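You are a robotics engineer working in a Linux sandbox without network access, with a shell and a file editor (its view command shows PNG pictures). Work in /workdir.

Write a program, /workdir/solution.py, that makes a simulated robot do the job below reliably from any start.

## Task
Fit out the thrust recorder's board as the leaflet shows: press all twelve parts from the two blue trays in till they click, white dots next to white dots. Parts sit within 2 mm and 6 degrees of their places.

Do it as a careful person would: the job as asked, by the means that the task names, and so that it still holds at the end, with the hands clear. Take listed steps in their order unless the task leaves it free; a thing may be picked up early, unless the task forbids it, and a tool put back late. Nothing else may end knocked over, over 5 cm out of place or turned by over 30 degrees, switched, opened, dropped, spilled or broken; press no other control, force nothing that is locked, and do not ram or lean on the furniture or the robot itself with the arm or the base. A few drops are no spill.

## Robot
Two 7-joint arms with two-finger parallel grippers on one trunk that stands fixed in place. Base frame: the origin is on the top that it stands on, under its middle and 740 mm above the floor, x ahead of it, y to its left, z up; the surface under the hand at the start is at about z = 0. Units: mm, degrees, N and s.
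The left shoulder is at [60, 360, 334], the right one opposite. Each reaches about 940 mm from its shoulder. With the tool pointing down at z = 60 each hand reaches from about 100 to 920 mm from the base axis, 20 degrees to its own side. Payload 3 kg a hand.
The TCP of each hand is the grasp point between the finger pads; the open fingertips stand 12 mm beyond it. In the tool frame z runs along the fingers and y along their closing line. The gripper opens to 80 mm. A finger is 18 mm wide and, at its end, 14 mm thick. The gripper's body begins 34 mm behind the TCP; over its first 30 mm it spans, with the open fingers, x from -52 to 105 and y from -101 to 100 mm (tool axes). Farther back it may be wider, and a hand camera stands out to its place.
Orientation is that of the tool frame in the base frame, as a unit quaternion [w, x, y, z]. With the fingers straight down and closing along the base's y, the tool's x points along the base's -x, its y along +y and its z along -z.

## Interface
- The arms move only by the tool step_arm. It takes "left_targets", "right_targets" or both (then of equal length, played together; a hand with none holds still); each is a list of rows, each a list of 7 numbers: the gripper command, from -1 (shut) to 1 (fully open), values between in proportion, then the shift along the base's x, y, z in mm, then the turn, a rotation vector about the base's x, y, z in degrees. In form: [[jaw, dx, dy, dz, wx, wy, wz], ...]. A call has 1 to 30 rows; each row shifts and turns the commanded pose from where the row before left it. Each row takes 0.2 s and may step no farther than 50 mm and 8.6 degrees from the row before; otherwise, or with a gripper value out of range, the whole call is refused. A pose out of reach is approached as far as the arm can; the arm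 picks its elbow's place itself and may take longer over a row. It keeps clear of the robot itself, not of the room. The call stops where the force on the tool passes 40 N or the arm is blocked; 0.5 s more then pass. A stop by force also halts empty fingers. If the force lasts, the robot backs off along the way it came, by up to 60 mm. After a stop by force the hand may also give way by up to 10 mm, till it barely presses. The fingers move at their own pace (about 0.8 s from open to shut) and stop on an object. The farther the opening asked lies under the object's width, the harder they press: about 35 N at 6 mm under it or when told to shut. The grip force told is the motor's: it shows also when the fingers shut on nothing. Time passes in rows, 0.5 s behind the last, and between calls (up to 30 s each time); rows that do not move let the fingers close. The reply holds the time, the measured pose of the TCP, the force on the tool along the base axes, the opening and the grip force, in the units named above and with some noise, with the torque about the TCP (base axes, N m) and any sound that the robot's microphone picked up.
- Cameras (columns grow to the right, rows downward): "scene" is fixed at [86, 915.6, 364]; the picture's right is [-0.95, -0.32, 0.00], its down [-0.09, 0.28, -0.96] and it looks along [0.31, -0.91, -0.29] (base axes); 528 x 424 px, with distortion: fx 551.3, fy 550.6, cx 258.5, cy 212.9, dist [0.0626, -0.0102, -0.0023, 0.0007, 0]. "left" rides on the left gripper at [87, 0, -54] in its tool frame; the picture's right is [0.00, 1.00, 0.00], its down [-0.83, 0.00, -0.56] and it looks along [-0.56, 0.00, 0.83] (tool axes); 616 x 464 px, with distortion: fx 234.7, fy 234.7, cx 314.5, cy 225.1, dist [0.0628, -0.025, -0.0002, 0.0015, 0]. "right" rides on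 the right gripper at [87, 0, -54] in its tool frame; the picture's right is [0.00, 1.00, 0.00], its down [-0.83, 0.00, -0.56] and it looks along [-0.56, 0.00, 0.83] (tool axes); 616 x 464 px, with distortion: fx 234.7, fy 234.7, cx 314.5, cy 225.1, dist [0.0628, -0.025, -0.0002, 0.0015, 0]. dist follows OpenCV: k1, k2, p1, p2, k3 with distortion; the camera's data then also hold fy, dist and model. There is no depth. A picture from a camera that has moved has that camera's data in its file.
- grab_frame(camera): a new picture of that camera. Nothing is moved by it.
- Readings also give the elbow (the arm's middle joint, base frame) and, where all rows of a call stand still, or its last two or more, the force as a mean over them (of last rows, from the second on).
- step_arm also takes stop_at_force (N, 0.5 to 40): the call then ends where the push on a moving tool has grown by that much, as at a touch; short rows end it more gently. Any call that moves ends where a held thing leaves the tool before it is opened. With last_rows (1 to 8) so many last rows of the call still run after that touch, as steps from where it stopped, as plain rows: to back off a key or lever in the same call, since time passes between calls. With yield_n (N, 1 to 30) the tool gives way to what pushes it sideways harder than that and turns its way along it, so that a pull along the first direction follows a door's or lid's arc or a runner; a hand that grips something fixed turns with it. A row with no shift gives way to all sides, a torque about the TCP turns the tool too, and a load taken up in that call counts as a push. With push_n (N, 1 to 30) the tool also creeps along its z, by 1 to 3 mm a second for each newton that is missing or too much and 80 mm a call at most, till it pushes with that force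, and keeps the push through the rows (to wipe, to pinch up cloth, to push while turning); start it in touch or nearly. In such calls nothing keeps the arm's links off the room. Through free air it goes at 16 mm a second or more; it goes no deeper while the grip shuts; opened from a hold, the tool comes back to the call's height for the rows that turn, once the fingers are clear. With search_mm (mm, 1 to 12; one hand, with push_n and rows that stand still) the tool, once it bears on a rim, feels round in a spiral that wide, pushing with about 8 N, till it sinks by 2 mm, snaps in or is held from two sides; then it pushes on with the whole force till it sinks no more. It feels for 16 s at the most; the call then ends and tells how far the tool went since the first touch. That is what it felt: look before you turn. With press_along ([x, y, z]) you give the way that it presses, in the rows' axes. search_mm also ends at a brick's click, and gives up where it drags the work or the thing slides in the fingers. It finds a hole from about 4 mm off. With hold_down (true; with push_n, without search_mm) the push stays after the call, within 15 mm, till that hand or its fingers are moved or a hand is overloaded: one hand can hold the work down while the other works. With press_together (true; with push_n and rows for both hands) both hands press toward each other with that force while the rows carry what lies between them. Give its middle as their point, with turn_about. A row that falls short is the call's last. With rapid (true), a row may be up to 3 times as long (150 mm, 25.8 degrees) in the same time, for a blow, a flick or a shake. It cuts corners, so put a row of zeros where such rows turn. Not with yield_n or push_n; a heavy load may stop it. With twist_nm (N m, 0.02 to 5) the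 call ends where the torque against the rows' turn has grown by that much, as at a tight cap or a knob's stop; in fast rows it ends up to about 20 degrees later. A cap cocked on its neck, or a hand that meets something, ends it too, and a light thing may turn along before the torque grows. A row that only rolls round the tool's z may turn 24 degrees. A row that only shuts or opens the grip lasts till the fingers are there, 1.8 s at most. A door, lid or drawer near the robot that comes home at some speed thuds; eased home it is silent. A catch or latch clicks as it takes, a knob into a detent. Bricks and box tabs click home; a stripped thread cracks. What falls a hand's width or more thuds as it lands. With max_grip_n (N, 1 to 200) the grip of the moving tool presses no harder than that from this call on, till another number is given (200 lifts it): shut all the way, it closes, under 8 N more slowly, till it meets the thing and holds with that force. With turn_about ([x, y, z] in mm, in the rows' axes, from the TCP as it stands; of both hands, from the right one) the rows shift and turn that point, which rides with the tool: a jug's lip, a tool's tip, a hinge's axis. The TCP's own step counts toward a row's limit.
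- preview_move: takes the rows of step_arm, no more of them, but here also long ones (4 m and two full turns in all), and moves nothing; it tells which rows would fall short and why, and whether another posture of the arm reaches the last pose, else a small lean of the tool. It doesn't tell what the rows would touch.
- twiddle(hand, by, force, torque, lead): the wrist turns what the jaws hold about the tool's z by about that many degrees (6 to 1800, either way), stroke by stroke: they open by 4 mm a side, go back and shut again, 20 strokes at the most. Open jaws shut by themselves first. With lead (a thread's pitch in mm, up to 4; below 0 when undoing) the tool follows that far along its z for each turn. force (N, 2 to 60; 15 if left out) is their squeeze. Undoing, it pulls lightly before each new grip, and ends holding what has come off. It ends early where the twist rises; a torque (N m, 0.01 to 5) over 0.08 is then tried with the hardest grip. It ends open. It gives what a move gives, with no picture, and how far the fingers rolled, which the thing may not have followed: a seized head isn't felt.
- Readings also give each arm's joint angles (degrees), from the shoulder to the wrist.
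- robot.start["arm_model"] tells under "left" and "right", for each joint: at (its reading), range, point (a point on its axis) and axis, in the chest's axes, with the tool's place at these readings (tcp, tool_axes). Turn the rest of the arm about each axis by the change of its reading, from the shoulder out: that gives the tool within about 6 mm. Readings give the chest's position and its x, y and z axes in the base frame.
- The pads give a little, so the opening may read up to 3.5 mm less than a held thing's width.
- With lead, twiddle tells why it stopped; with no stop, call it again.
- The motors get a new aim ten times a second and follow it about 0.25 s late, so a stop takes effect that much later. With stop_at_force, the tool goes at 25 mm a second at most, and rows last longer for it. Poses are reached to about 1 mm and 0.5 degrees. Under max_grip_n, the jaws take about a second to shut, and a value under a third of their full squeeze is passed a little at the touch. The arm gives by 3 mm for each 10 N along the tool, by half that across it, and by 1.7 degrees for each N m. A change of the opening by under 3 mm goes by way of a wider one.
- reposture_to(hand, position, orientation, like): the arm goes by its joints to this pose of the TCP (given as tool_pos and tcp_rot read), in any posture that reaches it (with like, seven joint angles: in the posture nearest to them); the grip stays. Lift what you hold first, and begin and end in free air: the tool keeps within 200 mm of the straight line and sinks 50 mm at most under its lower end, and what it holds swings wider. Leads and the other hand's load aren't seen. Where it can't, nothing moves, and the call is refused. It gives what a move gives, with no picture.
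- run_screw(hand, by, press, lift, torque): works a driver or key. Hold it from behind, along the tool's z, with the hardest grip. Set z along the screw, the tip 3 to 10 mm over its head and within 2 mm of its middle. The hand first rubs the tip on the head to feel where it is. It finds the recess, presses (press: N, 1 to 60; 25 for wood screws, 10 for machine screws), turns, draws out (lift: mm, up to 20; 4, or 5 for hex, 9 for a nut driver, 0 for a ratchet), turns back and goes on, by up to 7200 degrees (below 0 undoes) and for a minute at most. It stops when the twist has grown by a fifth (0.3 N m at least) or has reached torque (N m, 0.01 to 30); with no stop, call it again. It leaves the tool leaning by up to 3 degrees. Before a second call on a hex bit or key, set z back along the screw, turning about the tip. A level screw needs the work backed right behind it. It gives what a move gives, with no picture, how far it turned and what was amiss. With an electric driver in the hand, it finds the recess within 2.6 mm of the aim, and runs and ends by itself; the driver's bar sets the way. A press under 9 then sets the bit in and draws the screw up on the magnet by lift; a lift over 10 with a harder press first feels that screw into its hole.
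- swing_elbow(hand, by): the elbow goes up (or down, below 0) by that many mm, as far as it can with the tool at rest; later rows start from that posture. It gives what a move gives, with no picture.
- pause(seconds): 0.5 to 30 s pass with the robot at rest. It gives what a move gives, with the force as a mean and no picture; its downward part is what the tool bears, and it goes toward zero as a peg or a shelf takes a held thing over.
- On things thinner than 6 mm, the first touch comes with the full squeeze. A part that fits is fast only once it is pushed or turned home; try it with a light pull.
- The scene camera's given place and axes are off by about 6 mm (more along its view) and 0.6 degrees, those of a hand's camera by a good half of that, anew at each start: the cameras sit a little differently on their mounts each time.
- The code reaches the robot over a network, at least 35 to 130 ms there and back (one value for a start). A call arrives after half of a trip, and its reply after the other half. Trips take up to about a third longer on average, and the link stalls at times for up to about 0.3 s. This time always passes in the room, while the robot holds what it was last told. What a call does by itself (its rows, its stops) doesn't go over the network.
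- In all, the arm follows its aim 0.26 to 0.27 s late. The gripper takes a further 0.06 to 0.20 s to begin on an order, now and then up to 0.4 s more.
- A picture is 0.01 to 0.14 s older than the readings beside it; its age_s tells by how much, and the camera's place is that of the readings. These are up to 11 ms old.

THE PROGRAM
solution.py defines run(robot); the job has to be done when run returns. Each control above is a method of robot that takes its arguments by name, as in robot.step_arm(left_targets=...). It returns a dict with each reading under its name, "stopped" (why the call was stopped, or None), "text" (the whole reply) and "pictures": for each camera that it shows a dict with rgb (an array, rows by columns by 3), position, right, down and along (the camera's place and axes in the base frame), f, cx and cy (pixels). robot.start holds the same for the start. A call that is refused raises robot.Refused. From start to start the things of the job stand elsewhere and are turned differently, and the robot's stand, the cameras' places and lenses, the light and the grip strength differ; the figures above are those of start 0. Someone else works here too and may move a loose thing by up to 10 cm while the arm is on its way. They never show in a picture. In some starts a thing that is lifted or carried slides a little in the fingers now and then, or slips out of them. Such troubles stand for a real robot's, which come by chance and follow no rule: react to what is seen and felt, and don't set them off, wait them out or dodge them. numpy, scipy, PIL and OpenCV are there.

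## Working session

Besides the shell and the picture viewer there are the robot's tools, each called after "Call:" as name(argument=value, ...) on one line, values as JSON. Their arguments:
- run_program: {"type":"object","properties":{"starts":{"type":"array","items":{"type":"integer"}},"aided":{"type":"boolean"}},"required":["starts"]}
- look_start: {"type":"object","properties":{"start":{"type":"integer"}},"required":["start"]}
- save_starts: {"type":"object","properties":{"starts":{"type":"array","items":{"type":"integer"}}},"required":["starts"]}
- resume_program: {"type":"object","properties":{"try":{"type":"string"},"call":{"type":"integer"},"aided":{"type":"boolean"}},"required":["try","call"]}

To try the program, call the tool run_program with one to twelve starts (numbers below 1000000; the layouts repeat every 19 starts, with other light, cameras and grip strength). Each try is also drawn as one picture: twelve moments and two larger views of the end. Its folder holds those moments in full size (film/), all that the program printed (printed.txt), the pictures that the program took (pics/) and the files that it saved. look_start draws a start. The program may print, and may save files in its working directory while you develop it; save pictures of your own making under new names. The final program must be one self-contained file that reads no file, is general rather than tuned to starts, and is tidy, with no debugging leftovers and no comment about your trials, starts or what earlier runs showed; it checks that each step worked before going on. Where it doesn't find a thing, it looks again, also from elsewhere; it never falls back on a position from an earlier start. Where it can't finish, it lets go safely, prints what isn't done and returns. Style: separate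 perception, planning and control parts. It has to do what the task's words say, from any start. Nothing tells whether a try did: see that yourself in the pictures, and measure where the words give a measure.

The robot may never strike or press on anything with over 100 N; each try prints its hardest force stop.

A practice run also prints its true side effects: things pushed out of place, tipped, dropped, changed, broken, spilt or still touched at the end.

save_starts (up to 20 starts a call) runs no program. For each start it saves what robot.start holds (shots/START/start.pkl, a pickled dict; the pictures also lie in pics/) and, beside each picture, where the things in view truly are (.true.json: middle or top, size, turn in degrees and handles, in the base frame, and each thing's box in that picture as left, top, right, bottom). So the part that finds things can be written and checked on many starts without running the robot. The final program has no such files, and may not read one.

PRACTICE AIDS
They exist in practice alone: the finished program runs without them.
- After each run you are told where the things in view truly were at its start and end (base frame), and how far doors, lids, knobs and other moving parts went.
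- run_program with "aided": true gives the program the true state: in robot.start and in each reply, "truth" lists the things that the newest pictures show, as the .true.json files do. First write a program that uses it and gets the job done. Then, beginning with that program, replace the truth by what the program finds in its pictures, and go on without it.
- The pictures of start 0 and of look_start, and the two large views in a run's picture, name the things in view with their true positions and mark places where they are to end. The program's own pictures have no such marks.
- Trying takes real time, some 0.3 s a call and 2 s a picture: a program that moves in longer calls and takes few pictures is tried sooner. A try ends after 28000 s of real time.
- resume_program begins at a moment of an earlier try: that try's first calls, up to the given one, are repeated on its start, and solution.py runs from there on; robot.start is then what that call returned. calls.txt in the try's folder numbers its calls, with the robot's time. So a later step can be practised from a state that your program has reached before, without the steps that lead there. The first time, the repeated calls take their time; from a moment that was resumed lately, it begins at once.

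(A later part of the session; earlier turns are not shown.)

```bash
cd /workdir/src; cat t_job.py g_survey.py
```

```text
# ======================================================================================================================
# Control: the job
# ======================================================================================================================

# For each kind: how high over its seat it meets the socket, the step to press by and the most force. Under the knob
# there is a push button, so it gets the lightest touch.
PRESSES = {kind: (SHAFT_Z - kind.seat_z, .8, 6.) if kind is KNOB else (PIN_LENGTH, 1.2, 19.) for kind in KINDS}


class Fitter:
    """Fits the parts in the leaflet's order."""

    MOST_STEPS = 20  # for one socket
    HOVER_Z = 46.
    # For each new grip on a part, the presses to try: whether it is taken to have slid sideways, and the aim's offset.
    AIMS = (((False, 0, 0), (True, 0, 0), (False, 0, 0)),
            ((False, 0, 0), (False, 1.5, 0), (False, -1.5, 0)),
            ((False, 0, 0), (False, 0, 1.2), (False, 0, -1.2)))

    def __init__(self, robot):
        self.robot, self.scene = robot, Scene()
        self.hands = Hands(robot, self.scene)
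        self.scout = Scout(self.hands, self.scene)
        self.failed_tools = []
        self.steps, self.misses = collections.Counter(), collections.Counter()

    def waiting(self):
        return [socket for socket in SOCKETS if socket not in self.scene.seated]

    def work(self):
        """Goes on step by step. After a setback, or if a part is heard to pop out, it first takes stock."""
        self.hands.rise()
        must_take_stock = True
        while True:
            label = self.waiting()[0].label if self.waiting() else 'the last look'
            self.steps[label] += 1
            if self.steps[label] > self.MOST_STEPS:
                raise Setback(f'giving up on {label}')
            try:
                if must_take_stock or self.hands.sounds['pop']:
                    self.take_stock()
                    must_take_stock = False
                if self.waiting():
                    self.advance(self.waiting()[0])
                else:
                    self.inspect()
                    self.hands.park_both()
                    return
            except (Setback, self.robot.Refused) as setback:
                print(f'{label}: {setback}')
                must_take_stock = True

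    def take_stock(self):
        self.make_safe()
        if not self.scout.has_bearings:
            self.scout.get_bearings()
        if self.hands.sounds['pop']:
            self.inspect()
        self.scout.survey()

    def inspect(self):
        """Makes sure that all the parts that went in still are."""
        arm, pops = self.hands.engage(self.hands.active), self.hands.sounds['pop']
        views = self.scout.views_of_board(arm.name)
        for socket in list(self.scene.seated):
            self.check_seated(arm, socket, views, not pops)
        self.hands.sounds['pop'] -= pops

    def advance(self, socket):
        """Seats a part, or else brings it a step nearer to that."""
        part = self.scout.find(socket.kind)
        if self.scene.is_at_seat(part.kind, part.pose, socket) and not self.misses[socket] % 2:
            self.misses[socket] += 1
            self.scene.parts.remove(part)
            self.scene.seated.append(socket)
            self.check_seated(self.hands.engage(self.hands.active), socket, part.views, False)
            return
        is_upright = upper_side(part.kind, part.pose)[2] > .7
        main = self.try_directly if is_upright else self.try_by_handover
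        for _ in range(2):
            if main(part, socket) or self.try_moving(part) or self.try_dragging(part):
                return
            self.failed_tools.clear()
            self.hands.park_both()
        raise Setback(f'there is no way to take the {part.kind.name}')

    def can_reach(self, hand, tool, *later):
        """Whether a hand has not yet failed at a pose, and can come down to it and to the later poses."""
        gaps = [tool.twist_to(other) for name, other in self.failed_tools if name == hand]
        return (all(norm(gap[:3]) > 2.5 or norm(gap[3:]) > 10 for gap in gaps)
                and all(self.hands.reaches(hand, *way_down(pose)) for pose in (tool, *later)))

    def get_above(self, hand, tool, opening):
        """Takes a hand, open so far, to just short of a pose; tells whether there was a way."""
        arm = self.hands.engage(hand)
        arm.set_opening(opening)
        self.failed_tools.append((hand, tool))
        return self.hands.try_travel(arm, *way_down(tool))

    def try_directly(self, part, socket):
        for hand, hold, end in direct_plans(self.scene, part, socket, self.hands.active):
            tool = part.pose @ hold.tool
            if self.can_reach(hand, tool, end) and self.get_above(hand, tool, hold.opening):
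                self.seat(self.pick(hand, part, hold), socket)
                return True
        return False

    def try_by_handover(self, part, socket):
        for hand, giver, taker, meeting, ends in handover_plans(self.scene, part, socket):
            other, tool = self.hands.arms[other_hand(hand)], part.pose @ giver.tool
            if (self.can_reach(hand, tool) and all(self.can_reach(other.name, end) for end in ends)
                    and self.hands.reaches(hand, meeting @ giver.tool, meeting @ giver.tool @ BACK_OFF)
                    and self.hands.reaches(other.name, meeting @ taker.tool @ STAND_OFF, meeting @ taker.tool)
                    and self.get_above(hand, tool, giver.opening)):
                self.hand_over(self.pick(hand, part, giver), other, taker, meeting)
                if seat_choices(self.scene, socket, other.name, other.load.grip, taker.letting_go):
                    self.seat(other, socket)
                else:
                    self.put_down(other)
                return True
        return False

    def try_moving(self, part):
        for hand, hold in move_plans(self.scene, part):
            tool = part.pose @ hold.tool
            rests = itertools.islice(resting_tools(self.scene, hand, tool, part.kind, hold.tool.inv(), hold), 0, 8, 2)
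            if (self.can_reach(hand, tool) and any(self.can_reach(hand, rest) for rest in rests)
                    and self.get_above(hand, tool, hold.opening)):
                self.put_down(self.pick(hand, part, hold))
                return True
        return False

    def try_dragging(self, part):
        for hand, tool, shift in drag_plans(self.scene, part):
            if self.can_reach(hand, tool) and self.get_above(hand, tool, 0):
                self.drag(self.hands.arms[hand], part, part.pose.inv() @ tool, shift)
                self.scout.survey()
                return True
        return False

    def pick(self, hand, part, hold):
        """Takes the part that the hand is above. If a finger lands on something, it comes in a little to one side."""
        arm = self.hands.arms[hand]
        for aside in (0, 1.3, -1.3):
            self.scout.confirm(part, arm)
            if arm.ease_in(part.pose @ hold.tool @ Pose(aside * Y), -Z, 12., 5.) < 2:
                arm.grip(part.kind, part.pose, hold)
                arm.load.origins.append(arm.pose)
                self.scene.parts.remove(part)
                self.failed_tools.pop()
                arm.leave()
                return arm
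            arm.follow(approach(part.pose @ hold.tool), 14., 2)
        raise Setback(f'the fingers met something above the {part.kind.name}')

    def drag(self, arm, part, touch, shift):
        """Sets the shut fingertips on the part that the hand is above, at a pose in its frame, and draws it along."""
        self.scout.confirm(part, arm)
        arm.ease_in((part.pose @ touch).shifted(-3 * Z), -Z, 12., 3.)
        arm.step(-2 * Z)
        arm.feel(shift, 14.)
        arm.leave()

    def hand_over(self, one, other, taker, meeting):
        """One hand holds its part up at the meeting pose, and the other takes it by the top."""
        tool = meeting @ one.load.grip.inv()
        if not self.hands.try_travel(one, tool, tool @ BACK_OFF):
            raise Setback(f'the {one.name} hand cannot hold the {one.load.kind.name} out')
        givers_view = self.scout.check_grip(one).unmasked()
        kind, pose = one.load.kind, one.pose @ one.load.grip
        other.set_opening(taker.opening + 2)
        views = self.scout.views_of_offered(other, pose @ taker.tool)
        pose, facing, dot = fit_offered(kind, givers_view, views, pose)
        if kind.key == 360 and dot < 250:
            raise Setback(f'the {kind.name} does not show its dot to the {other.name} hand')
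        tool = pose @ taker.tool
        if other.ease_in(tool, tool.R[:, 2], 8., 3.) > 2.5:
            raise Setback(f'the {other.name} hand met something before the {kind.name}')
        other.grip(kind, pose, taker)
        other.load.grip = other.load.grip @ facing
        one.release(8)
        one.follow([one.pose @ BACK_OFF], 15.)
        other.play(other.still(1))
        self.hands.engage(other.name)

    def hover(self, arm, socket):
        """Brings the held part over its socket. Gives the seat, in the board's frame, that it is lined up with."""
        scene, load = self.scene, arm.load
        for _, seat in seat_choices(scene, socket, arm.name, load.grip, load.hold.letting_go, arm.pose)[:6]:
            goal = scene.board @ seat
            if self.hands.try_travel(arm, goal.at_height(self.HOVER_Z) @ load.grip.inv(), goal @ load.grip.inv()):
                return seat
        raise Setback(f'the {load.kind.name} cannot be brought to its socket as it is held')

    def line_up(self, arm, socket, is_sideways):
        """Hovers till one view shows both the part and the board where they are taken to be. Gives the seat."""
        for _ in range(5):
            seat = self.hover(arm, socket)
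            planned = self.scene.board @ seat @ arm.load.grip.inv()
            if not self.scout.follow_board(self.scout.check_grip(arm, is_sideways)):
                self.scout.spot_board(self.scout.view_from(arm.name, overhead_poses(self.scene.board.p[1])))
                continue
            change = planned.twist_to(self.scene.board @ seat @ arm.load.grip.inv())
            if norm(change[:3]) < 3 and norm(change[3:]) < 3:
                return seat
        raise Setback(f'the {socket.kind.name} could not be lined up with its socket')

    def seat(self, arm, socket):
        """Presses the held part home. If it misses, it is lined up anew; after a new grip also a little to one side."""
        kind, load, taken = socket.kind, arm.load, arm.load.grip.p
        for is_sideways, along, across in self.AIMS[self.misses[socket] % len(self.AIMS)]:
            load.grip = Pose(taken, load.grip.R)
            seat = self.line_up(arm, socket, is_sideways)
            goal = self.scene.board @ seat @ load.grip.inv()
            has_clicked, _ = arm.press(goal.shifted(rot(Z * yaw_of(goal)) @ [along, across, 0]), *PRESSES[kind])
            if has_clicked or arm.is_held_down():
                self.scene.seated.append(socket)
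                arm.release()
                arm.leave()
                self.check_seated(arm, socket, [self.scout.plain(arm.look())], has_clicked)
                return
            arm.follow([arm.pose.at_height(goal.p[2] + self.HOVER_Z - kind.seat_z)], 8.)
        self.misses[socket] += 1
        raise Setback(f'the {kind.name} does not go in as it is held')

    def check_seated(self, arm, socket, views, has_clicked):
        """A part counts as home by two of three signs: it clicked, it is seen there, it is felt at the right height."""
        is_seen = self.scout.sees_seated(arm.name, socket, views)
        if not (has_clicked and is_seen):
            clicks_now, height = self.push_home(arm, socket)
            if (has_clicked or clicks_now) + is_seen + (abs(height) < 1) < 2:
                self.scene.seated.remove(socket)
                raise Setback(f'the {socket.kind.name} has not stayed in its socket')

    def push_home(self, arm, socket):
        """Presses on the part in a socket with the shut fingertips. Tells whether it clicked and how high it stands."""
        kind = socket.kind
        arm.set_opening(0)
        for tool in pushing_tools(self.scene, socket, arm.name, kind.seat_z + kind.height_in_the_middle):
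            if self.hands.try_travel(arm, *way_down(tool)):
                outcome = arm.press(tool, *PRESSES[kind])
                arm.leave()
                return outcome
        return False, np.inf

    def put_down(self, arm):
        """Lowers the held part till it touches the table or a tray, at a place with room round it, and lets it go."""
        self.hands.engage(arm.name)
        load = arm.load
        goals = resting_tools(self.scene, arm.name, arm.pose, load.kind, load.grip, load.hold)
        if not any(self.hands.try_travel(arm, *way_down(goal)) for goal in itertools.chain(goals, load.origins)):
            raise Setback(f'there is no room to put the {load.kind.name} down')
        self.scout.check_grip(arm)
        arm.follow([arm.pose.shifted(-26 * unit(Z - arm.pose.R[:, 2]))], 15.)
        arm.feel(-24 * Z, 3.)
        self.scene.parts.insert(0, Part((load.kind,), (arm.pose @ load.grip)(load.kind.shape.middle)))
        arm.release(2)
        arm.leave()

    def make_safe(self):
        """Draws the hands back from whatever they are at, puts down what they hold and parks them."""
        arms = sorted(self.hands.arms.values(), key=lambda arm: arm.load is not None)
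        for arm, other in zip(arms, arms[::-1]):
            if arm.body.at(arm.pose).gap(other.body.at(other.pose), 40.) < 40:
                arm.follow([arm.pose @ Pose(-90 * Z)], 15.)
            elif arm.body.at(arm.pose).bottom() < self.HOVER_Z - 8:
                arm.leave()
        for arm in arms:
            if arm.load:
                self.put_down(arm)
        self.hands.park_both()

    def give_up(self):
        for _ in range(3):
            try:
                self.make_safe()
                return
            except (Setback, self.robot.Refused) as setback:
                print(f'while letting go: {setback}')


def run(robot):
    fitter = Fitter(robot)
    try:
        fitter.work()
    except (Setback, robot.Refused) as setback:
        print(setback)
        fitter.give_up()
    left = [socket.label for socket in fitter.waiting()]
    print(f'not done: {", ".join(left)}' if left else 'all twelve parts are in')


# ======================================================================================================================
# Perception: the whole table
# ======================================================================================================================

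LOOKALIKES = (  # the kinds that look alike from afar, their colours, and how many parts of them there are
    ((DISPLAY,), ('teal',), 1), ((PROCESSOR,), ('blue',), 1), ((CLOCK,), ('purple',), 1), ((CURRENT,), ('red',), 1),
    ((AMPLIFIER, PLUG), ('green',), 4), ((RELAY,), ('orange',), 1), ((FUSE,), ('yellow',), 1),
    ((KNOB, BUZZER), ('cap', 'black'), 2))


def disc(radius):
    kernel = cv2.getStructuringElement(cv2.MORPH_ELLIPSE, (2 * int(radius) + 1,) * 2).astype(np.float32)
    return kernel / kernel.sum()


def shrink(mask, radius):
    return ~grow(~mask, radius)


def blobs(mask, least):
    """The connected pieces of a mask that have at least so many pixels, the largest first."""
    _, labels, stats, _ = cv2.connectedComponentsWithStats(mask.astype(np.uint8))
    areas = stats[1:, cv2.CC_STAT_AREA]
    return [labels == k + 1 for k in np.argsort(-areas) if areas[k] >= least]


class Overview:
    """Views of the whole table from above, laid out on one chart."""

    def __init__(self, views, board):
        self.board, self.levels = board, {}
        self.views = [in_plain_light(view, view.outline(BOARD_BASE, board)) for view in views]
        self.chart = Chart([10, board.p[1] - 850], [680, board.p[1] + 850], 1.5)
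        self.wood, self.tray = ([PAINTS[name].likelihood(view.rgb) for view in self.views] for name in ('wood', 'tray'))

    def layers(self, images, z):
        """An image for each view, projected on a level; and for each how much it counts, more when seen from above."""
        if z not in self.levels:
            grid = self.chart.grid(z)
            self.levels[z] = ([view.project(grid).astype(np.float32) for view in self.views], np.float32(
                [view.sees(grid) * (view.camera.p[2] / np.linalg.norm(grid - view.camera.p, axis=2)) ** 10
                 for view in self.views]))
        maps, weights = self.levels[z]
        return np.array([cv2.remap(np.float32(image), pixels, None, cv2.INTER_LINEAR)
                         for image, pixels in zip(images, maps)]), weights

    def merged(self, images, z):
        layers, weights = self.layers(images, z)
        return (layers * weights).sum(0) / (weights.sum(0) + 1e-9)

    def covered_by(self, shape, pose, z):
        return self.merged([view.outline(shape, pose) for view in self.views], z) > .15

    def footprint(self, shape, pose):
        mask = np.zeros(self.chart.size, np.uint8)
        for low, high in zip(shape.low, shape.high):
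            corners = pose(rectangle((low + high) / 2, X * (high - low) / 2, Y * (high - low) / 2))
            cv2.fillConvexPoly(mask, np.round(self.chart.pixels(corners)).astype(np.int32), 1)
        return mask > 0

    def find_trays(self):
        mask = self.merged([tray > wood + .5 for tray, wood in zip(self.tray, self.wood)], 10) > .5
        trays = []
        for blob in blobs(grow(shrink(shrink(grow(mask, 3), 3), 12), 12), 10000)[:2]:
            middle, _, yaw = cv2.minAreaRect(np.argwhere(blob)[:, ::-1].astype(np.float32))
            pose = Pose(self.chart.places(middle), rot(Z * yaw))
            near = sorted(self.views, key=lambda view: norm(view.camera.p - pose.p))[:2]
            trays.append(align([Patch(view, TRAY, pose) for view in near], pose, np.array([5, 5, .1, .01, .01, 2]),
                               (2., 2., 1., 1., 0., 0.)))
        return trays

    def find_leaflet(self):
        """The middle of the leaflet's lower edge: where a white strip of its width borders on something else."""
        colours = [np.moveaxis(view.rgb, -1, 0) for view in self.views]
        white = self.merged([(.61 * red < blue) & (blue < 1.1 * red) & (green > .4) for red, green, blue in colours], 0)
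        half = int(LEAFLET_WIDTH / 2 / self.chart.pitch)
        pattern = np.zeros((2 * half + 41, 161), np.float32)
        pattern[8:-8, 74:90] = -1
        pattern[20:-20, 80:90] = 1
        found = []
        for yaw in np.arange(-25, 25.1, .5):
            turned = cv2.warpAffine(pattern, cv2.getRotationMatrix2D((80, half + 20), -yaw, 1), pattern.shape[::-1])
            _, score, _, corner = cv2.minMaxLoc(cv2.matchTemplate(np.pad(white, ((0, 0), (0, 70))), turned, cv2.TM_CCORR))
            found.append((score, Pose(self.chart.places(np.add(corner, (79.5, half + 20))), rot(Z * yaw))))
        return max(found, key=first)[1]

    def find_table(self):
        """Between which y the table is seen."""
        rows = np.flatnonzero((self.merged([wood > .3 for wood in self.wood], 0) > .5).sum(1) > 60)
        return self.chart.low[1] + self.chart.pitch * rows[[0, -1]]

    def find_clutter(self, known):
        """Where bulky things stand that are none of the known ones; and the same with their thin ends."""
        strange = (self.merged([wood < .3 for wood in self.wood], 0) > .4) & ~known
        strange = shrink(grow(strange, 2), 2)
        bulk = grow(shrink(strange, 12), 12)
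        whole = bulk
        for _ in range(12):
            whole = grow(whole, 2) & strange
        return bulk, whole

    def find_parts(self, weight, known, seated):
        """For each group of lookalikes, the places where one may lie: (evidence, kinds, place, is among the likeliest).

        `weight` tells for each place how likely a loose part is there.
        """
        clues = [Evidence(Patch(view, DECK, Pose(view.camera.p * FLAT[:3]), 1000), known) for view in self.views]
        in_the_open = cv2.filter2D(self.merged([clue.ground > .3 for clue in clues], 10), -1, disc(22))
        weight = weight * np.clip(4 * in_the_open - 1.8, 0, 1) * np.clip(10 * self.levels[10][1].sum(0), 0, 1)
        found, free = [], weight > 0
        for kinds, colours, count in LOOKALIKES:
            count -= sum(socket.kind in kinds for socket in seated)
            if count <= 0:
                continue
            evidence = self.merged([np.clip(np.max([clue.of(name) for name in colours], axis=0), 0, 4) for clue in clues], 10)
            radius = max(kind.radius for kind in kinds) / self.chart.pitch
            inner, wide = (cv2.filter2D(evidence * free, -1, disc(share * radius)) for share in (.85, 1.8))
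            score = np.float32(blur(inner - wide, 2.) * weight * free)
            for rank in range(count + 3):
                _, strength, _, pixel = cv2.minMaxLoc(score)
                distance = np.hypot(*(np.indices(score.shape) - np.reshape(pixel[::-1], (2, 1, 1))))
                score[distance < radius] = 0
                free &= (distance > .9 * radius) | (rank >= count)
                found.append((strength, kinds, self.chart.places(pixel, 10), rank < count))
        return found

    def find_stands(self, tray):
        """Which slotted stands a tray has, and how they are turned: the choice that lies on the darkest places."""
        dark = self.merged([np.clip(1 - view.rgb[..., 2] / PAINTS['tray'].colour[2], 0, .3) for view in self.views], 10)
        choices = [(stands, tray @ Pose(R=rot(Z * turn))) for stands in TRAY_STANDS for turn in (0, 90)]

        def darkness(choice):
            under = self.footprint(*choice)
            return dark[under].mean() - dark[grow(under, 7) & ~grow(under, 4)].mean()

        return max(choices, key=darkness)
```

```bash
cd /workdir; cat dev/lg.sh; cat dev/rv.py; ls runs | tail -5; ls runs/020* | head -20; dev/lg.sh 86 220 | grep -n -A32 "===== BUZZER" | head -90
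```

```text
#!/bin/bash
cd /workdir; cut -c1-${2:-200} $(ls -d runs/*_start$1 | tail -1)/log.txt | sed 's/  */ /g; s/\[ /[/g'
"""views of a recorded run by call number, with logged calibration; truth by call"""
from replay import *
import re
class Run:
    def __init__(s,run,wb=True):
        s.dir=rundir(run); s.R=records(s.dir); s.st=unpack(s.R[0][2]); s.L=open(s.dir+'/log.txt').read().split('\n'); s.rd=dict(s.st)
        class Rb:
            start=s.st
            def grab_frame(q,camera): return s.r
        s.A={h:Arm(Rb(),h,s.rd,collections.Counter()) for h in SHOULDERS}; s.wb=wb
        for l in s.L:
            if ' calibrate ' in l:
                a=[np.array(x.split(),float) for x in re.findall(r'\[([^\]]*)\]',l)]; n=int(l.split()[0])
                while s.R[n][0]!='grab_frame': n-=1
                h=s.R[n][1]['camera']; s.A[h].eye=Pose(a[0],rot(a[1])); s.A[h].table_z=a[2][2]; s.board0=Pose(a[2],rot(Z*float(l.split(']')[-1].split()[0])))
        for n in s.grabs(0,25): s.view(n)
    def grabs(s,a,b): return [n for n in range(a,min(b+1,len(s.R))) if s.R[n][0]=='grab_frame']
    def view(s,n):
        k=n
        while k and (s.R[k][0] not in('step_arm','reposture_to') or isinstance(s.R[k][2],str)): k-=1
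        s.rd.update(s.R[k][2]); s.r=unpack(s.R[n][2]); a=s.A[s.R[n][1]['camera']]; v=a.look(); v.width=a.width; v.n=n
        if not s.wb: v.rgb*=np.median(a.casts,0)
        return v
    def truth(s,a,b):
        T=[]
        for n in range(min(b,len(s.R)-1),a-1,-1):
            r=s.R[n][2]
            for t in (r.get('truth') or []) if isinstance(r,dict) and s.R[n][0]=='grab_frame' else []:
                if not any(u['name']==t['name'] and norm(np.subtract(u['centre'],t['centre']))<3 for u in T): T.append(t)
        return T
def kind_of(t):
    w=t['name'].split(); return KN.get(w[1]) if len(w)>1 and 'tray' not in w else None
020_start88
020_start89
020_start90
020_start91
020_start92
runs/020_start78:
calls.txt
film
film.png
log.txt
pics
printed.txt
rec.pkl
solution.py

runs/020_start79:
calls.txt
film
film.png
log.txt
pics
printed.txt
rec.pkl
solution.py

117: 523 ===== BUZZER t=733 cpu=139
118- 533 recognise 1v buzzer [292.8 339.4 17.5] y67 up[-0. -0. 1.] low10.1 s4.5 m0.17 TRUE d[-0.2 0.4 5.5] dyaw 0 tilt 0 
119- 539 recognise 2v buzzer [292.6 339. 11.1] y68 up[-0. -0. 1.] low3.6 s3.9 m0.21 TRUE d[-0.4 0. -0.9] dyaw 1 tilt 0 
120- 545 pick right [293. 336. 22.7] y-262 t0 in part [-2.6 -1.5 18.5] open 22 cost 0.8
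121- 546 refit 3v [0.2 0.1 0.2 0.2] s4.5 TRUE d[-0.2 0.1 -0.1] dyaw 1 tilt 0 
122- 549 ease_in short -0.4 off [-0.5 0.3 0.4] F [0.4 -0.4 0.2] 
123- 551 grip w 13.2/14.0 F [0.5 0.1 0.5] 
124- 558 fit_grip [-0. -0.6 -0.2 0.2 0. 14.1] marks [386, 42] TRUE d[0.3 -0.8 -0.7] dyaw -13 tilt 0 
125- 558 follow_board True 0.62 [-0.6 -0.2 0. -0.1] 
126- 561 fit_grip [-0. 0.5 -0.1 -0.1 0. -5.3] marks [395, -78] TRUE d[-0. -0.2 -1. ] dyaw -8 tilt 0 
127- 561 follow_board True 0.60 [0.2 0.1 0.1 0.1] 
128- 564 fit_grip [-0. -0.1 0. -0.1 0. 1.2] marks [398, -7] TRUE d[-0.3 -0.4 -1.1] dyaw -9 tilt 0 
129- 564 follow_board True 0.62 [0.1 -0. 0.1 -0. ] 
130- 572 heard: snap
131- 574 press True h0.1 [345.8 -3.8 38.1] y-47 t0 7.3/0 5.9/0 4.5/0 3.6/0 2.4/1 1.2/-0 0.1/-0 0.1/-0 0.1/-0 side [0.1 -0.4] F [-3. 1.] 
132- 577 refit 1v [-0.1 0.3 -0. 6.5] s0.5 TRUE d[0.3 0.5 0.6] dyaw -2 tilt 0 
133- 577 ===== DISPLAY t=808 cpu=154
134- 586 recognise 1v display [515.8 289.4 6.3] y-28 up[-0. 0. 1.] low0.6 s4.9 m0.17 TRUE d[-0.2 0.4 0.3] dyaw 0 tilt 0 
135- 593 recognise 2v None display [516. 289. 6.] 
136- 599 recognise 2v None display [516. 289. 6.] 
137- 606 recognise 2v None display [516. 289. 6.] 
138- 609 recognise 1v None display [492. 298. 10.] 
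139- 612 recognise 1v None display [492. 298. 10.] 
140- 650 follow_board True 0.50 [0.2 -1. -0.1 0.2] 
141- 650 note_all leaflet [521. 22. 0.] trays [[366.0, -265.0], [366.0, 245.0]]
142- disp[582, 314] knob[256, 239]? disp[556, 316]? (8s)
143- 658 recognise 1v display [582.3 315.4 6.9] y-27 up[0. 0. 1.] low1.2 s4.8 m0.16 TRUE d[-0.7 0.4 0.9] dyaw 0 tilt 0 
144- 665 recognise 2v display [582.4 315.5 6.5] y-27 up[0. 0. 1.] low0.8 s3.4 m0.14 TRUE d[-0.6 0.5 0.5] dyaw 0 tilt 0 
145- 671 pick left [582.4 315.5 18.1] y-117 t0 in part [0. 0. 17.7] open 50 cost 0.5
146- 672 refit 3v [0.1 -0.1 0.4 -0. ] s3.6 TRUE d[-0.6 0.4 0.5] dyaw 0 tilt 0 
147- 678 ease_in short 0.2 off [-0.3 0. -0.2] F [-0.3 0.2 -0.4] 
148- 680 grip w 40.8/42.0 F [0.3 -0.3 -0.4] 
149- 688 fit_grip [-0. 0.4 -0.1 -0. -0. -0.2] marks [-175, 75] TRUE d[0.5 0.2 -0.7] dyaw 1 tilt 0 
```

```bash
cd /workdir/src; cat f_parts.py
```

```text
# ======================================================================================================================
# Perception: a close look at a part
# ======================================================================================================================

def in_plain_light(view, hidden):
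    """A view as it would be in even light, judged by the table and the trays where they are not hidden."""
    red, green, blue = np.moveaxis(view.rgb + 1e-3, -1, 0)
    wood = (1.1 * green < red) & (red < 1.6 * green) & (.45 * green < blue) & (blue < .85 * green)
    tray = (1.2 * red < blue) & (blue < 1.9 * red) & (1.1 * red < green) & (1.04 * green < blue)
    weight = (((wood | tray) & view.clear & ~hidden) + 1e-4).astype(np.float32)
    level = green / np.where(tray, PAINTS['tray'].colour[1], PAINTS['wood'].colour[1]).astype(np.float32)
    sums = cv2.resize(np.dstack([level * weight, weight]), None, fx=.125, fy=.125, interpolation=cv2.INTER_AREA)
    sums = blur(sums, 3.) + .03 * blur(sums, 12.)
    plain = copy.copy(view)
    plain.rgb = view.rgb / cv2.resize(sums[..., 0] / sums[..., 1], view.size[::-1])[..., None]
    return plain


def rests(kind):
    """The ways in which a part may lie, each with how unlikely it is: on its pins, a side, an end or its head."""
    upright, head = (np.eye(3), 0.), (rot(X * 180), 1.)
    if kind.is_flat:
        return [upright, head] + [(rot(X * 70 * sign), 2.) for sign in (1, -1)]
    if kind.is_round:
        return [upright, head, (rot(X * 90), .5)] + [(rot(X * 37 * sign), 1.) for sign in (1, -1) if kind is BUZZER]
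    signs = (1, -1) if kind.key == 360 else (1,)
    return [upright, head] + [(rot(axis * 90 * sign), odds) for axis, odds in ((X, 0.), (Y, 1.)) for sign in signs]


def lowest(kind, pose):
    """The height of a part's lowest point."""
    return float(pose(kind.shape.corners)[:, 2].min())


class Evidence:
    """For the pixels of a patch, how much better each material explains them than what is known to be there."""

    FLOOR = .3

    def __init__(self, patch, known):
        self.patch, self.view, self.maps = patch, patch.view, {}
        self.ground = sum(PAINTS[name].likelihood(patch.image) for name in ('wood', 'tray')) / 2
        for shape, pose in known:
            for material, mask in self.masks(shape, pose).items():
                near = grow(mask, 2)
                self.ground[near] = np.maximum(self.ground[near], PAINTS[material].likelihood(patch.image[near]))

    def masks(self, shape, pose):
        """For each material of a shape, the pixels that it covers."""
        if self.view.depth(pose(shape.box)).min() < 20:
            return {}
        self.patch.shape = shape
        names = sorted(set(shape.materials))
        canvas = np.array([0] + [names.index(name) + 1 for name in shape.materials], np.uint8)[self.patch.draw(pose)]
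        seen = np.flatnonzero(np.bincount(canvas.ravel()))
        return {names[number - 1]: canvas == number for number in seen if number}

    def of(self, material):
        if material not in self.maps:
            odds = (PAINTS[material].likelihood(self.patch.image) + self.FLOOR) / (self.ground + self.FLOOR)
            self.maps[material] = (np.log(odds) * self.patch.clear * (material != 'pin')).astype(np.float32)
        return self.maps[material]

    def scores(self, shape, pose, reach):
        """The evidence for a shape at a pose, for each shift of its drawing by up to so many pixels."""
        total = np.zeros((2 * reach + 1,) * 2, np.float32)
        for material, mask in self.masks(shape, pose).items():
            x, y, width, height = cv2.boundingRect(mask.astype(np.uint8))
            field = np.pad(self.of(material), reach)[y:y + height + 2 * reach, x:x + width + 2 * reach]
            total += cv2.matchTemplate(field, mask[y:y + height, x:x + width].astype(np.float32), cv2.TM_CCORR)
        return total

    def marks(self, kind, pose):
        """The evidence for white dots and dark holes, in light or shade: how they differ from the face round them."""
        masks, total = self.masks(kind.shape, pose), 0.
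        for material, measure in (('dot', self.patch.image.min(2) + .03), ('hole', 1 / (self.patch.image.max(2) + .03))):
            if material in masks and kind.colour in masks:
                mark = masks[material] & self.patch.clear
                ring = masks[kind.colour] & grow(mark, 3) & ~grow(mark, 1)
                if ring.any():
                    total += float(np.clip(np.log(measure[mark] / np.median(measure[ring])) / .04 - 3, -5, 10).sum())
        return total

    def comb(self, shape, pose):
        """The evidence for a few pins, which mirror all colours: how they stand out from the gaps between them."""
        pins, *gaps = (self.masks(shape, pose @ Pose(shift * X)).get('pin') for shift in (0, 2.55, -2.55))
        if pins is None or any(gap is None for gap in gaps):
            return 0.
        step = self.patch.image[pins].mean(0) - np.mean([self.patch.image[gap].mean(0) for gap in gaps], axis=0)
        return float(pins.sum() * min(norm(step) / .02, 8))

    def details(self, kind, pose):
        """The evidence for those small things that tell which way round a part is."""
        return self.marks(kind, pose) + (kind in (PLUG, BUZZER) and self.comb(kind.shape, pose))


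def gather(views, place, radius, known):
    """The evidence round a place in each of the views that show it."""
    room = Shape([block('', 0, 0, 2 * radius, 2 * radius, -14, 18)])
    return [Evidence(patch, known) for patch in (Patch(view, room, Pose(place), 4) for view in views) if patch.usable]


def weigh(clues, kind, pose):
    """The evidence for a part at a pose: in all, and for each pixel that it covers."""
    layers = [clue.of(material)[mask & clue.patch.clear] for clue in clues
              for material, mask in clue.masks(kind.shape, pose).items()]
    total = float(sum(layer.sum() for layer in layers))
    return total + sum(clue.details(kind, pose) for clue in clues), total / max(sum(layer.size for layer in layers), 100)


def fit_part(kind, views, pose, slack, steps=COARSE_TO_FINE, axes=np.eye(3)):
    return align([Patch(view, kind.shape, pose) for view in views], pose, np.array(slack, float), steps, axes)


def rough_poses(kind, clues, place, floor, reach):
    """For every way of lying and every turn, the best place near the given one; the likeliest first."""
    shape, span = kind.shape, np.arange(-reach, reach + .1, .7)
    offsets = np.stack(np.meshgrid(span, span, [0, 2, 4, 6.5, 9, 12]), -1).reshape(-1, 3)
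    guesses = []
    for rest, odds in rests(kind):
        middle = np.array([*place[:2], floor - lowest(kind, Pose(-rest @ shape.middle, rest))])
        shifts = [np.round(clue.view.project(middle + offsets) - clue.view.project(middle)).astype(int) for clue in clues]
        for yaw in range(0, kind.key if abs(rest[2, 2]) > .5 else 360, 12):
            turn = rot(Z * yaw) @ rest
            pose, total = Pose(middle - turn @ shape.middle, turn), 0
            for clue, shift in zip(clues, shifts):
                most = abs(shift).max()
                total = total + clue.scores(shape, pose, most)[shift[:, 1] + most, shift[:, 0] + most]
            guesses.append((total.max() * (1 - .03 * odds), odds, pose.shifted(offsets[total.argmax()])))
    return sorted(guesses, key=first, reverse=True)


def likely_starts(kind, clues, place, floor, reach):
    """The few likeliest rough poses that are quite unlike each other, with how unlikely each way of lying is."""
    starts = []
    for _, odds, pose in rough_poses(kind, clues, place, floor, reach):
        if len(starts) < 6 - 2 * kind.is_round and all(kind.turn_of_outline(pose, other) > 35 for _, other in starts):
            starts.append((odds, pose))
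    if kind.is_round:
        odds, pose = starts[0]
        starts.append((odds, pose @ Pose(2 * kind.body.mean(0), rot(X * 180))))
    return starts


def best_roll(kind, clues, pose):
    """The turn about its own axis that brings a part's dot and pins to where the views show them."""
    return max((Pose(R=rot(Z * roll)) for roll in range(0, kind.key, 10 if kind.is_round else 180)),
               key=lambda turn: sum(clue.details(kind, pose @ turn) for clue in clues))


Finding = collections.namedtuple('Finding', 'kind pose strength margin')


def recognise(kinds, views, place, floor, known, reach=7):
    """Which of the kinds lies near a place, and how, by views in plain light. None if none of them does.

    The finding's strength is its evidence for each pixel, its margin the share by which it beats any other reading.
    """
    clues = gather(views, [*place[:2], floor + 10], max(kind.radius for kind in kinds) + reach, known)
    if len(clues) < min(len(views), 2):
        return None
    found = []
    for kind in kinds:
        for odds, pose in likely_starts(kind, clues, place, floor, reach):
            pose = fit_part(kind, views, pose, [4, 4, 3, .1, .1, 8], (2., 1., 1., 0., 0., 0.))
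            if kind is BUZZER:
                pose = pose @ best_roll(kind, clues, pose)
            found.append((weigh(clues, kind, pose)[0] * (1 - .03 * odds), odds, kind, pose))
    for _, odds, kind, pose in sorted(found, key=first, reverse=True)[:3]:
        tilted = fit_part(kind, views, pose, [4, 4, 4, 15, 15, 8])
        if norm(pose.twist_to(tilted)[3:5]) > 7 + 8 * kind.is_round:
            found.append((weigh(clues, kind, tilted)[0] * (.98 - .03 * odds), odds, kind, tilted))
    evidence, _, kind, pose = max(found, key=first)
    rival = max([0] + [one[0] for one in found if one[2] is not kind or kind.turn_of_outline(one[3], pose) > 45])
    pose = fit_part(kind, views, pose, [4, 4, 3, .1, .1, 30], FINE)
    strength = min(weigh([clue], kind, pose)[1] for clue in clues)
    return Finding(kind, pose, strength, 1 - rival / evidence) if strength > .6 else None


def refit(kind, views, pose, known, slack):
    """A part's pose by new views, given a close one; and the strength of the evidence for it in the last view."""
    pose = fit_part(kind, views, pose, slack)
    return pose, weigh(gather(views[-1:], pose(kind.shape.middle), kind.radius + 3, known), kind, pose)[1]


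def slid_to_fit(kind, views, pose, direction, reach):
    """A pose slid along a direction to where the views show the part. Fingers beside the part don't mislead this."""
    patches = [patch for patch in (Patch(view, kind.shape, pose, 28) for view in views) if patch.usable]
    clues = gather(views, pose(kind.shape.middle), kind.radius + reach, ()) if kind is BUZZER else []

    def misfit(slide):
        slid = pose.shifted(slide * direction)
        return (sum(patch.blotchiness(slid) + .02 * abs(slide) for patch in patches)
                - .4 * sum(weigh([clue], kind, slid)[1] for clue in clues))

    return pose.shifted(direction * min(sorted(np.arange(-reach, reach + .1, .5), key=abs), key=misfit))


def spun_to_fit(kind, view, pose):
    """A round part's pose, turned toward where a view shows its dot. Seen aslant, the dot tells most on the near side."""
    clues = gather([view], pose(kind.shape.middle), kind.radius + 3, ())
    evidence, spin = max((sum(clue.marks(kind, pose @ Pose(R=rot(Z * spin))) for clue in clues) - abs(spin), spin)
                         for spin in range(-48, 49, 8))
    if evidence < 150:
        return pose
    found = fit_part(kind, [view], pose @ Pose(R=rot(Z * spin)), [.5, .5, .05, .1, .1, 15], (0.,) * 6, pose.R)
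    spin = heading(pose.R.T @ found.R[:, 0])
    doubt = 1.8 + min(2, angle_between(BUZZER_DOT, pose.inv()(view.camera.p) * FLAT[:3]) / 45)
    return pose @ Pose(R=rot(Z * spin * (1 if abs(spin) > 2 * doubt else 4 / (4 + doubt ** 2))))


def fit_grip(view, kind, grip, side, is_sideways):
    """A held part's pose in the tool's frame, given the one it had and the side that it is held from.

    One view tells little about distance, so the part is taken to have slid only up or down, or else only sideways.
    """
    pose = view.tool @ grip
    up, line = pose.R @ side, view.tool.R[:, 1]
    axes = np.array([np.cross(line, up), line, up]).T
    way, slack = (axes[:, 0], [1, 1, .1]) if is_sideways else (up, [.1, 1, 1])
    pose = fit_part(kind, [view], slid_to_fit(kind, [view], pose, way, 6), slack + [.3, .3, 1], (0.,) * 4, axes)
    return view.tool.inv() @ (spun_to_fit(kind, view, pose) if kind is BUZZER and side[2] > .7 else pose)


def fit_offered(kind, givers_view, views, pose):
    """A part that one hand holds out, by that hand's view and the other's views of its top.

    Gives its pose, the turn about its axis that puts its dot right, and the evidence for that dot.
    """
    pose = slid_to_fit(kind, views, pose, unit(pose(kind.shape.middle) - givers_view.camera.p), 6)
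    pose = fit_part(kind, [givers_view] + views, pose, [2, 2, 2, 1.5, 1.5, 1.5], (1., 1., 0., 0., 0., 0.))
    clues = gather(views, pose(kind.shape.middle), kind.radius + 3, ())
    facing = best_roll(kind, clues, pose)
    if kind.is_round:
        facing = pose.inv() @ fit_part(kind, views, pose @ facing, [.01, .01, .01, .01, .01, 10], FINE, pose.R)
    return pose, facing, sum(clue.marks(kind, pose @ facing) for clue in clues)
```

```bash
cd /workdir; for d in runs/019_* runs/020_*; do echo "== $d"; awk '/===== BUZZER/{f=1} /===== DISPLAY/{f=0} f' $d/log.txt | grep -E "pick |fit_grip|fit_offered|refit 1v" | sed 's/  */ /g; s/\[ /[/g' | cut -c1-130; done 2>/dev/null | head -150
```

```text
== runs/019_start57
 568 pick right [491.7 24.7 18.8] y-1 t0 in part [0. 0. 18.5] open 22 cost 0.0
 582 fit_grip [-1.1 0.1 0. 0.1 0.1 -0.8] marks [301, -155] TRUE d[-0.9 -0.3 0.3] dyaw 2 tilt 0 
 596 refit 1v [-0.1 0.3 0. 2.6] s0.8 TRUE d[0.3 0.1 0.4] dyaw 4 tilt 0 
== runs/019_start58
 978 pick right [440.8 265.5 18. ] y-255 t0 in part [3.5 -6.1 0. ] open 22 cost 0.0
 979 refit 1v [-0.2 0.7 0. 0.1] s5.1 TRUE d[-0.3 0.4 0. ] dyaw 0 tilt 90 
 994 fit_grip [-2.2 -0.1 0. 0.1 0.3 0.1] marks [0, 0] TRUE d[-1.8 0. 0.8] dyaw 4 tilt 46 
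1004 fit_offered [-0.2 -1.5 -0.3 -1. -1.5 -1.6] facing 1 dot 791 TRUE d[-0.2 0.5 0.3] dyaw 2 tilt 46 
1022 fit_grip [0. -0.1 0. -0. -0. -1.1] marks [359, -179] TRUE d[-0. -0.4 -0.8] dyaw 4 tilt 1 
1040 refit 1v [-0.4 -0. 0. 2.8] s0.6 TRUE d[-0.7 -0.1 0.4] dyaw 7 tilt 0 
== runs/019_start59
1139 pick right [456. 7.8 19. ] y31 t0 in part [0. 0. 18.5] open 22 cost 0.0
1156 fit_grip [-0.1 0.3 0. -0.1 0.2 1.1] marks [275, -144] TRUE d[-0.7 -0.3 -0.9] dyaw -1 tilt 2 
1172 refit 1v [-0.5 -0.1 -0. -0.6] s0.9 TRUE d[-0.1 -0. 0.4] dyaw -2 tilt 0 
== runs/019_start60
 837 pick left [409.2 234.7 22.7] y1 t0 in part [2.1 2.1 18.5] open 22 cost 0.8
 852 fit_grip [-0.5 -0. 0. -0. 0.1 0.6] marks [10, 162] TRUE d[-0.7 -0.1 -0. ] dyaw 29 tilt 0 
 873 fit_grip [-0. -0.1 0. -0. 0.1 0.4] marks [20, 40] TRUE d[-1. 0.4 -0.5] dyaw 29 tilt 0 
 893 fit_grip [-0.7 -0. 0. 0. -0. 0.4] marks [-59, -42] TRUE d[-1.7 -0.2 0.1] dyaw 29 tilt 2 
 946 pick right [214.7 -53.5 19.3] y73 t36 in part [0. 0. -3.] open 22 cost 0.0
 968 fit_grip [-1.9 0.3 0. 0. 0.4 -1.9] marks [0, 0] TRUE d[-1.9 0.7 -5.1] dyaw -179 tilt 87 
 978 fit_offered [-0.5 -0.7 -1.4 -3.6 -1.9 -4.2] facing -70 dot 6 TRUE d[-0.7 -4.9 -0. ] dyaw 177 tilt 87 
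 988 fit_grip [1.9 -0.3 0. 0. 0. -0.1] marks [0, 0] TRUE d[-0.5 -0.2 -5. ] dyaw -169 tilt 3 
1063 pick right [210.1 -65.8 14.5] y-230 t0 in part [-0. -7. 0.] open 22 cost 0.0
1079 fit_grip [-1.1 -0. 0. -0. 0.1 -0.3] marks [0, 0] TRUE d[-0.6 -0.1 -0.7] dyaw 1 tilt 45 
1088 fit_offered [-0.2 1.3 0. -0.3 1. 0.2] facing 1 dot 734 TRUE d[-0. 2.3 0.9] dyaw 2 tilt 45 
1106 fit_grip [2. -0.2 0. 0. 0.2 0.1] marks [236, -55] TRUE d[2.3 -0.1 -2.3] dyaw 3 tilt 1 
1133 fit_grip [6.5 -0. 0. 0. -0.1 -0.2] marks [-245, -224] TRUE d[9.4 -0. 0.1] dyaw 8 tilt 3 
1136 fit_grip [0. -0.2 -0. 0.1 -0.2 -0.1] marks [-250, -268] TRUE d[9.5 -1. 0.3] dyaw 7 tilt 4 
1160 fit_grip [0. -0.2 -0. 0.1 -0.1 -0.5] marks [-255, -252] TRUE d[9.7 -0.5 -0.3] dyaw 8 tilt 4 
1187 fit_grip [-0.5 0.2 0. 0.1 0.2 -0. ] marks [-255, -224] TRUE d[7.8 -0.3 1.9] dyaw 9 tilt 25 
1249 pick left [201.9 -94.5 17.4] y-157 t22 in part [0. 0. 18.5] open 22 cost 0.0
1250 refit 1v [0.2 -0.1 -0. 1.6] s3.6 TRUE d[-0.1 0.3 1.1] dyaw 12 tilt 37 
1266 fit_grip [1. -0.4 0. 0.1 0.3 -0. ] marks [-145, 48] TRUE d[-2. -0.1 -2.6] dyaw 18 tilt 17 
1290 fit_grip [1.6 0.2 0. 0. 0.2 0.5] marks [-18, 182] TRUE d[0.9 -0.5 -1.4] dyaw 18 tilt 6 
1307 refit 1v [-0.4 0.5 0. -11.5] s0.4 TRUE d[-0.3 0.8 0.3] dyaw 6 tilt 0 
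1313 refit 1v [-0.3 -0.1 0. -8.9] s1.4 TRUE d[-0.3 0.4 0.4] dyaw 8 tilt 0 
1319 refit 1v [0.3 -0.3 -0. -11.6] s1.5 TRUE d[0. -0. 0.1] dyaw 6 tilt 0 
== runs/019_start62
 987 pick right [425.9 60.3 22.7] y-246 t0 in part [0. 0. 18.5] open 22 cost 0.0
1003 fit_grip [-0.7 -0.2 0. -0.1 0.2 0.9] marks [149, -84] TRUE d[-0.7 -0.4 -0. ] dyaw -1 tilt 1 
1018 refit 1v [-0.5 -0.1 0. -0.9] s0.3 TRUE d[-0.4 0.2 0.4] dyaw -2 tilt 0 
== runs/019_start64
 618 pick right [246. 82.4 18.7] y38 t0 in part [0. 0. 18.5] open 22 cost 0.0
 631 fit_grip [0.4 0.3 0. -0. 0.2 0.5] marks [182, 149] TRUE d[0.3 0.3 -0. ] dyaw 0 tilt 1 
 648 refit 1v [-0. 0.3 0. -0.4] s1.0 TRUE d[-0.2 0.4 0.3] dyaw 0 tilt 0 
== runs/019_start65
 674 pick right [245.1 112.2 22.7] y-242 t0 in part [0. 0. 18.5] open 22 cost 0.0
 690 fit_grip [-0.2 -0.1 0. -0. 0.2 0.5] marks [420, -26] TRUE d[-0.5 0.6 0.3] dyaw -2 tilt 0 
 704 refit 1v [-0.6 -0.5 -0. -2.1] s0.4 TRUE d[-0.1 -0.3 0.1] dyaw -4 tilt 0 
== runs/019_start66
== runs/019_start68
 670 pick left [331.8 506.8 20.5] y-265 t12 in part [-2.4 4.2 20.1] open 22 cost 1.8
 701 fit_grip [-7.9 -0.1 -0. 0.1 -0.2 -0.3] marks [101, -92] TRUE d[-7.1 -0.1 4.6] dyaw 1 tilt 12 
 761 pick right [375.9 53. 17.2] y42 t26 in part [0. 0. 18.5] open 22 cost 0.0
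 777 fit_grip [-0. 0.3 0. -0. 0.2 -0.8] marks [-150, 25] TRUE d[-0.3 0.9 -0.4] dyaw -71 tilt 10 
 801 fit_grip [-8.1 0.8 -0. -0. 0.1 -1.2] marks [-22, 180] TRUE d[-9.6 1.1 4.6] dyaw -64 tilt 32 
 804 fit_grip [0.4 -0. 0. 0. 0.1 -1.3] marks [-93, 95] TRUE d[-8.9 0.7 4.8] dyaw -63 tilt 32 
 836 fit_grip [-4.5 -0.3 0. -0.1 0.4 -0.4] marks [7, 6] TRUE d[-14.2 0.6 8.7] dyaw -61 tilt 20 
 901 pick right [369.5 39.6 14.4] y60 t0 in part [4.5 -5.4 0. ] open 22 cost 0.0
 902 refit 1v [0. -0.5 -0. 0.4] s4.7 TRUE d[0.2 -0.4 0.3] dyaw 0 tilt 90 
 916 fit_grip [-3.2 0. 0. -0. 0.2 1.3] marks [0, 0] TRUE d[-2.4 -0.4 0.6] dyaw -22 tilt 45 
 926 fit_offered [-0.4 1.3 0.6 -1. 8.3 3.1] facing 18 dot 534 TRUE d[0.4 2.5 1.8] dyaw -17 tilt 45 
 944 fit_grip [3.2 0. 0. 0.1 0. -1.7] marks [310, -98] TRUE d[3. 0.3 -3.4] dyaw -8 tilt 2 
 947 fit_grip [0.1 0.1 0. 0. 0. -1.9] marks [327, -63] TRUE d[2.8 0. -3.7] dyaw -6 tilt 2 
 960 refit 1v [-0.4 0.4 0. 8.9] s0.7 TRUE d[-0.4 -0. 0.7] dyaw 2 tilt 0 
 967 refit 1v [-0.3 0.3 0. 5.4] s1.1 TRUE d[-0.6 0. 0.6] dyaw -2 tilt 0 
== runs/019_start70
 580 pick right [237.5 114.4 23. ] y-126 t0 in part [2.1 -2.1 18.5] open 22 cost 0.8
 596 fit_grip [-0.8 -0.3 0. 0. 0.1 1.5] marks [252, -178] TRUE d[-1.1 -0.3 -0.4] dyaw -1 tilt 0 
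 613 refit 1v [0.1 -0.4 0. -3.7] s0.4 TRUE d[0. -0.4 0.3] dyaw -4 tilt 0 
== runs/019_start74
 696 pick right [262.3 181.2 22.7] y-140 t0 in part [0. 0. 18.5] open 22 cost 0.0
 712 fit_grip [-0.8 -0.1 0. -0. 0.1 0.3] marks [194, -32] TRUE d[-1.2 -0.3 0.2] dyaw -1 tilt 0 
 728 refit 1v [-0. 0.3 0. -0.9] s1.0 TRUE d[0. 0.3 0.2] dyaw -2 tilt 0 
== runs/019_start75
 705 pick left [130.3 511.2 21.6] y46 t45 in part [3.2 -5.5 21.3] open 22 cost 3.8
 718 fit_grip [-0.5 0.1 -0. -0. -0.1 -0.1] marks [607, -276] TRUE d[-0.1 0.3 -0.8] dyaw 0 tilt 0 
 731 pick left [209.6 87.6 18.8] y-14 t0 in part [0. 0. 18.5] open 22 cost 0.0
 745 fit_grip [0.1 -0. 0. 0.1 0.1 -0.7] marks [322, -212] TRUE d[0.1 -0.2 -0.1] dyaw 3 tilt 0 
 757 refit 1v [-0.5 0.1 0. 1. ] s1.5 TRUE d[-0.3 -0. 0.3] dyaw 3 tilt 0 
== runs/020_start78
 661 pick left [454.5 6.1 20.4] y-134 t12 in part [1.8 0.5 20.1] open 22 cost 1.1
 662 refit 1v [-0.2 -0.1 -0. -0. ] s3.4 TRUE d[-0.4 -0.6 -0.3] dyaw 0 tilt 0 
 674 fit_grip [0.1 -0.1 -0.3 -0.4 -0. 1.8] marks [669, -138] TRUE d[0.1 -0.2 -1.1] dyaw -1 tilt 1 
 687 refit 1v [-0.4 0.2 -0. 0.9] s0.5 TRUE d[0. -0.1 0.6] dyaw -1 tilt 0 
== runs/020_start79
== runs/020_start80
== runs/020_start82
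== runs/020_start85
== runs/020_start86
 545 pick right [293. 336. 22.7] y-262 t0 in part [-2.6 -1.5 18.5] open 22 cost 0.8
 558 fit_grip [-0. -0.6 -0.2 0.2 0. 14.1] marks [386, 42] TRUE d[0.3 -0.8 -0.7] dyaw -13 tilt 0 
 561 fit_grip [-0. 0.5 -0.1 -0.1 0. -5.3] marks [395, -78] TRUE d[-0. -0.2 -1. ] dyaw -8 tilt 0 
 564 fit_grip [-0. -0.1 0. -0.1 0. 1.2] marks [398, -7] TRUE d[-0.3 -0.4 -1.1] dyaw -9 tilt 0 
 577 refit 1v [-0.1 0.3 -0. 6.5] s0.5 TRUE d[0.3 0.5 0.6] dyaw -2 tilt 0 
== runs/020_start87
 573 pick left [331.9 506.7 20.4] y-265 t12 in part [-2.4 4.2 20.1] open 22 cost 4.0
== runs/020_start88
== runs/020_start89
== runs/020_start90
== runs/020_start91
== runs/020_start92
```

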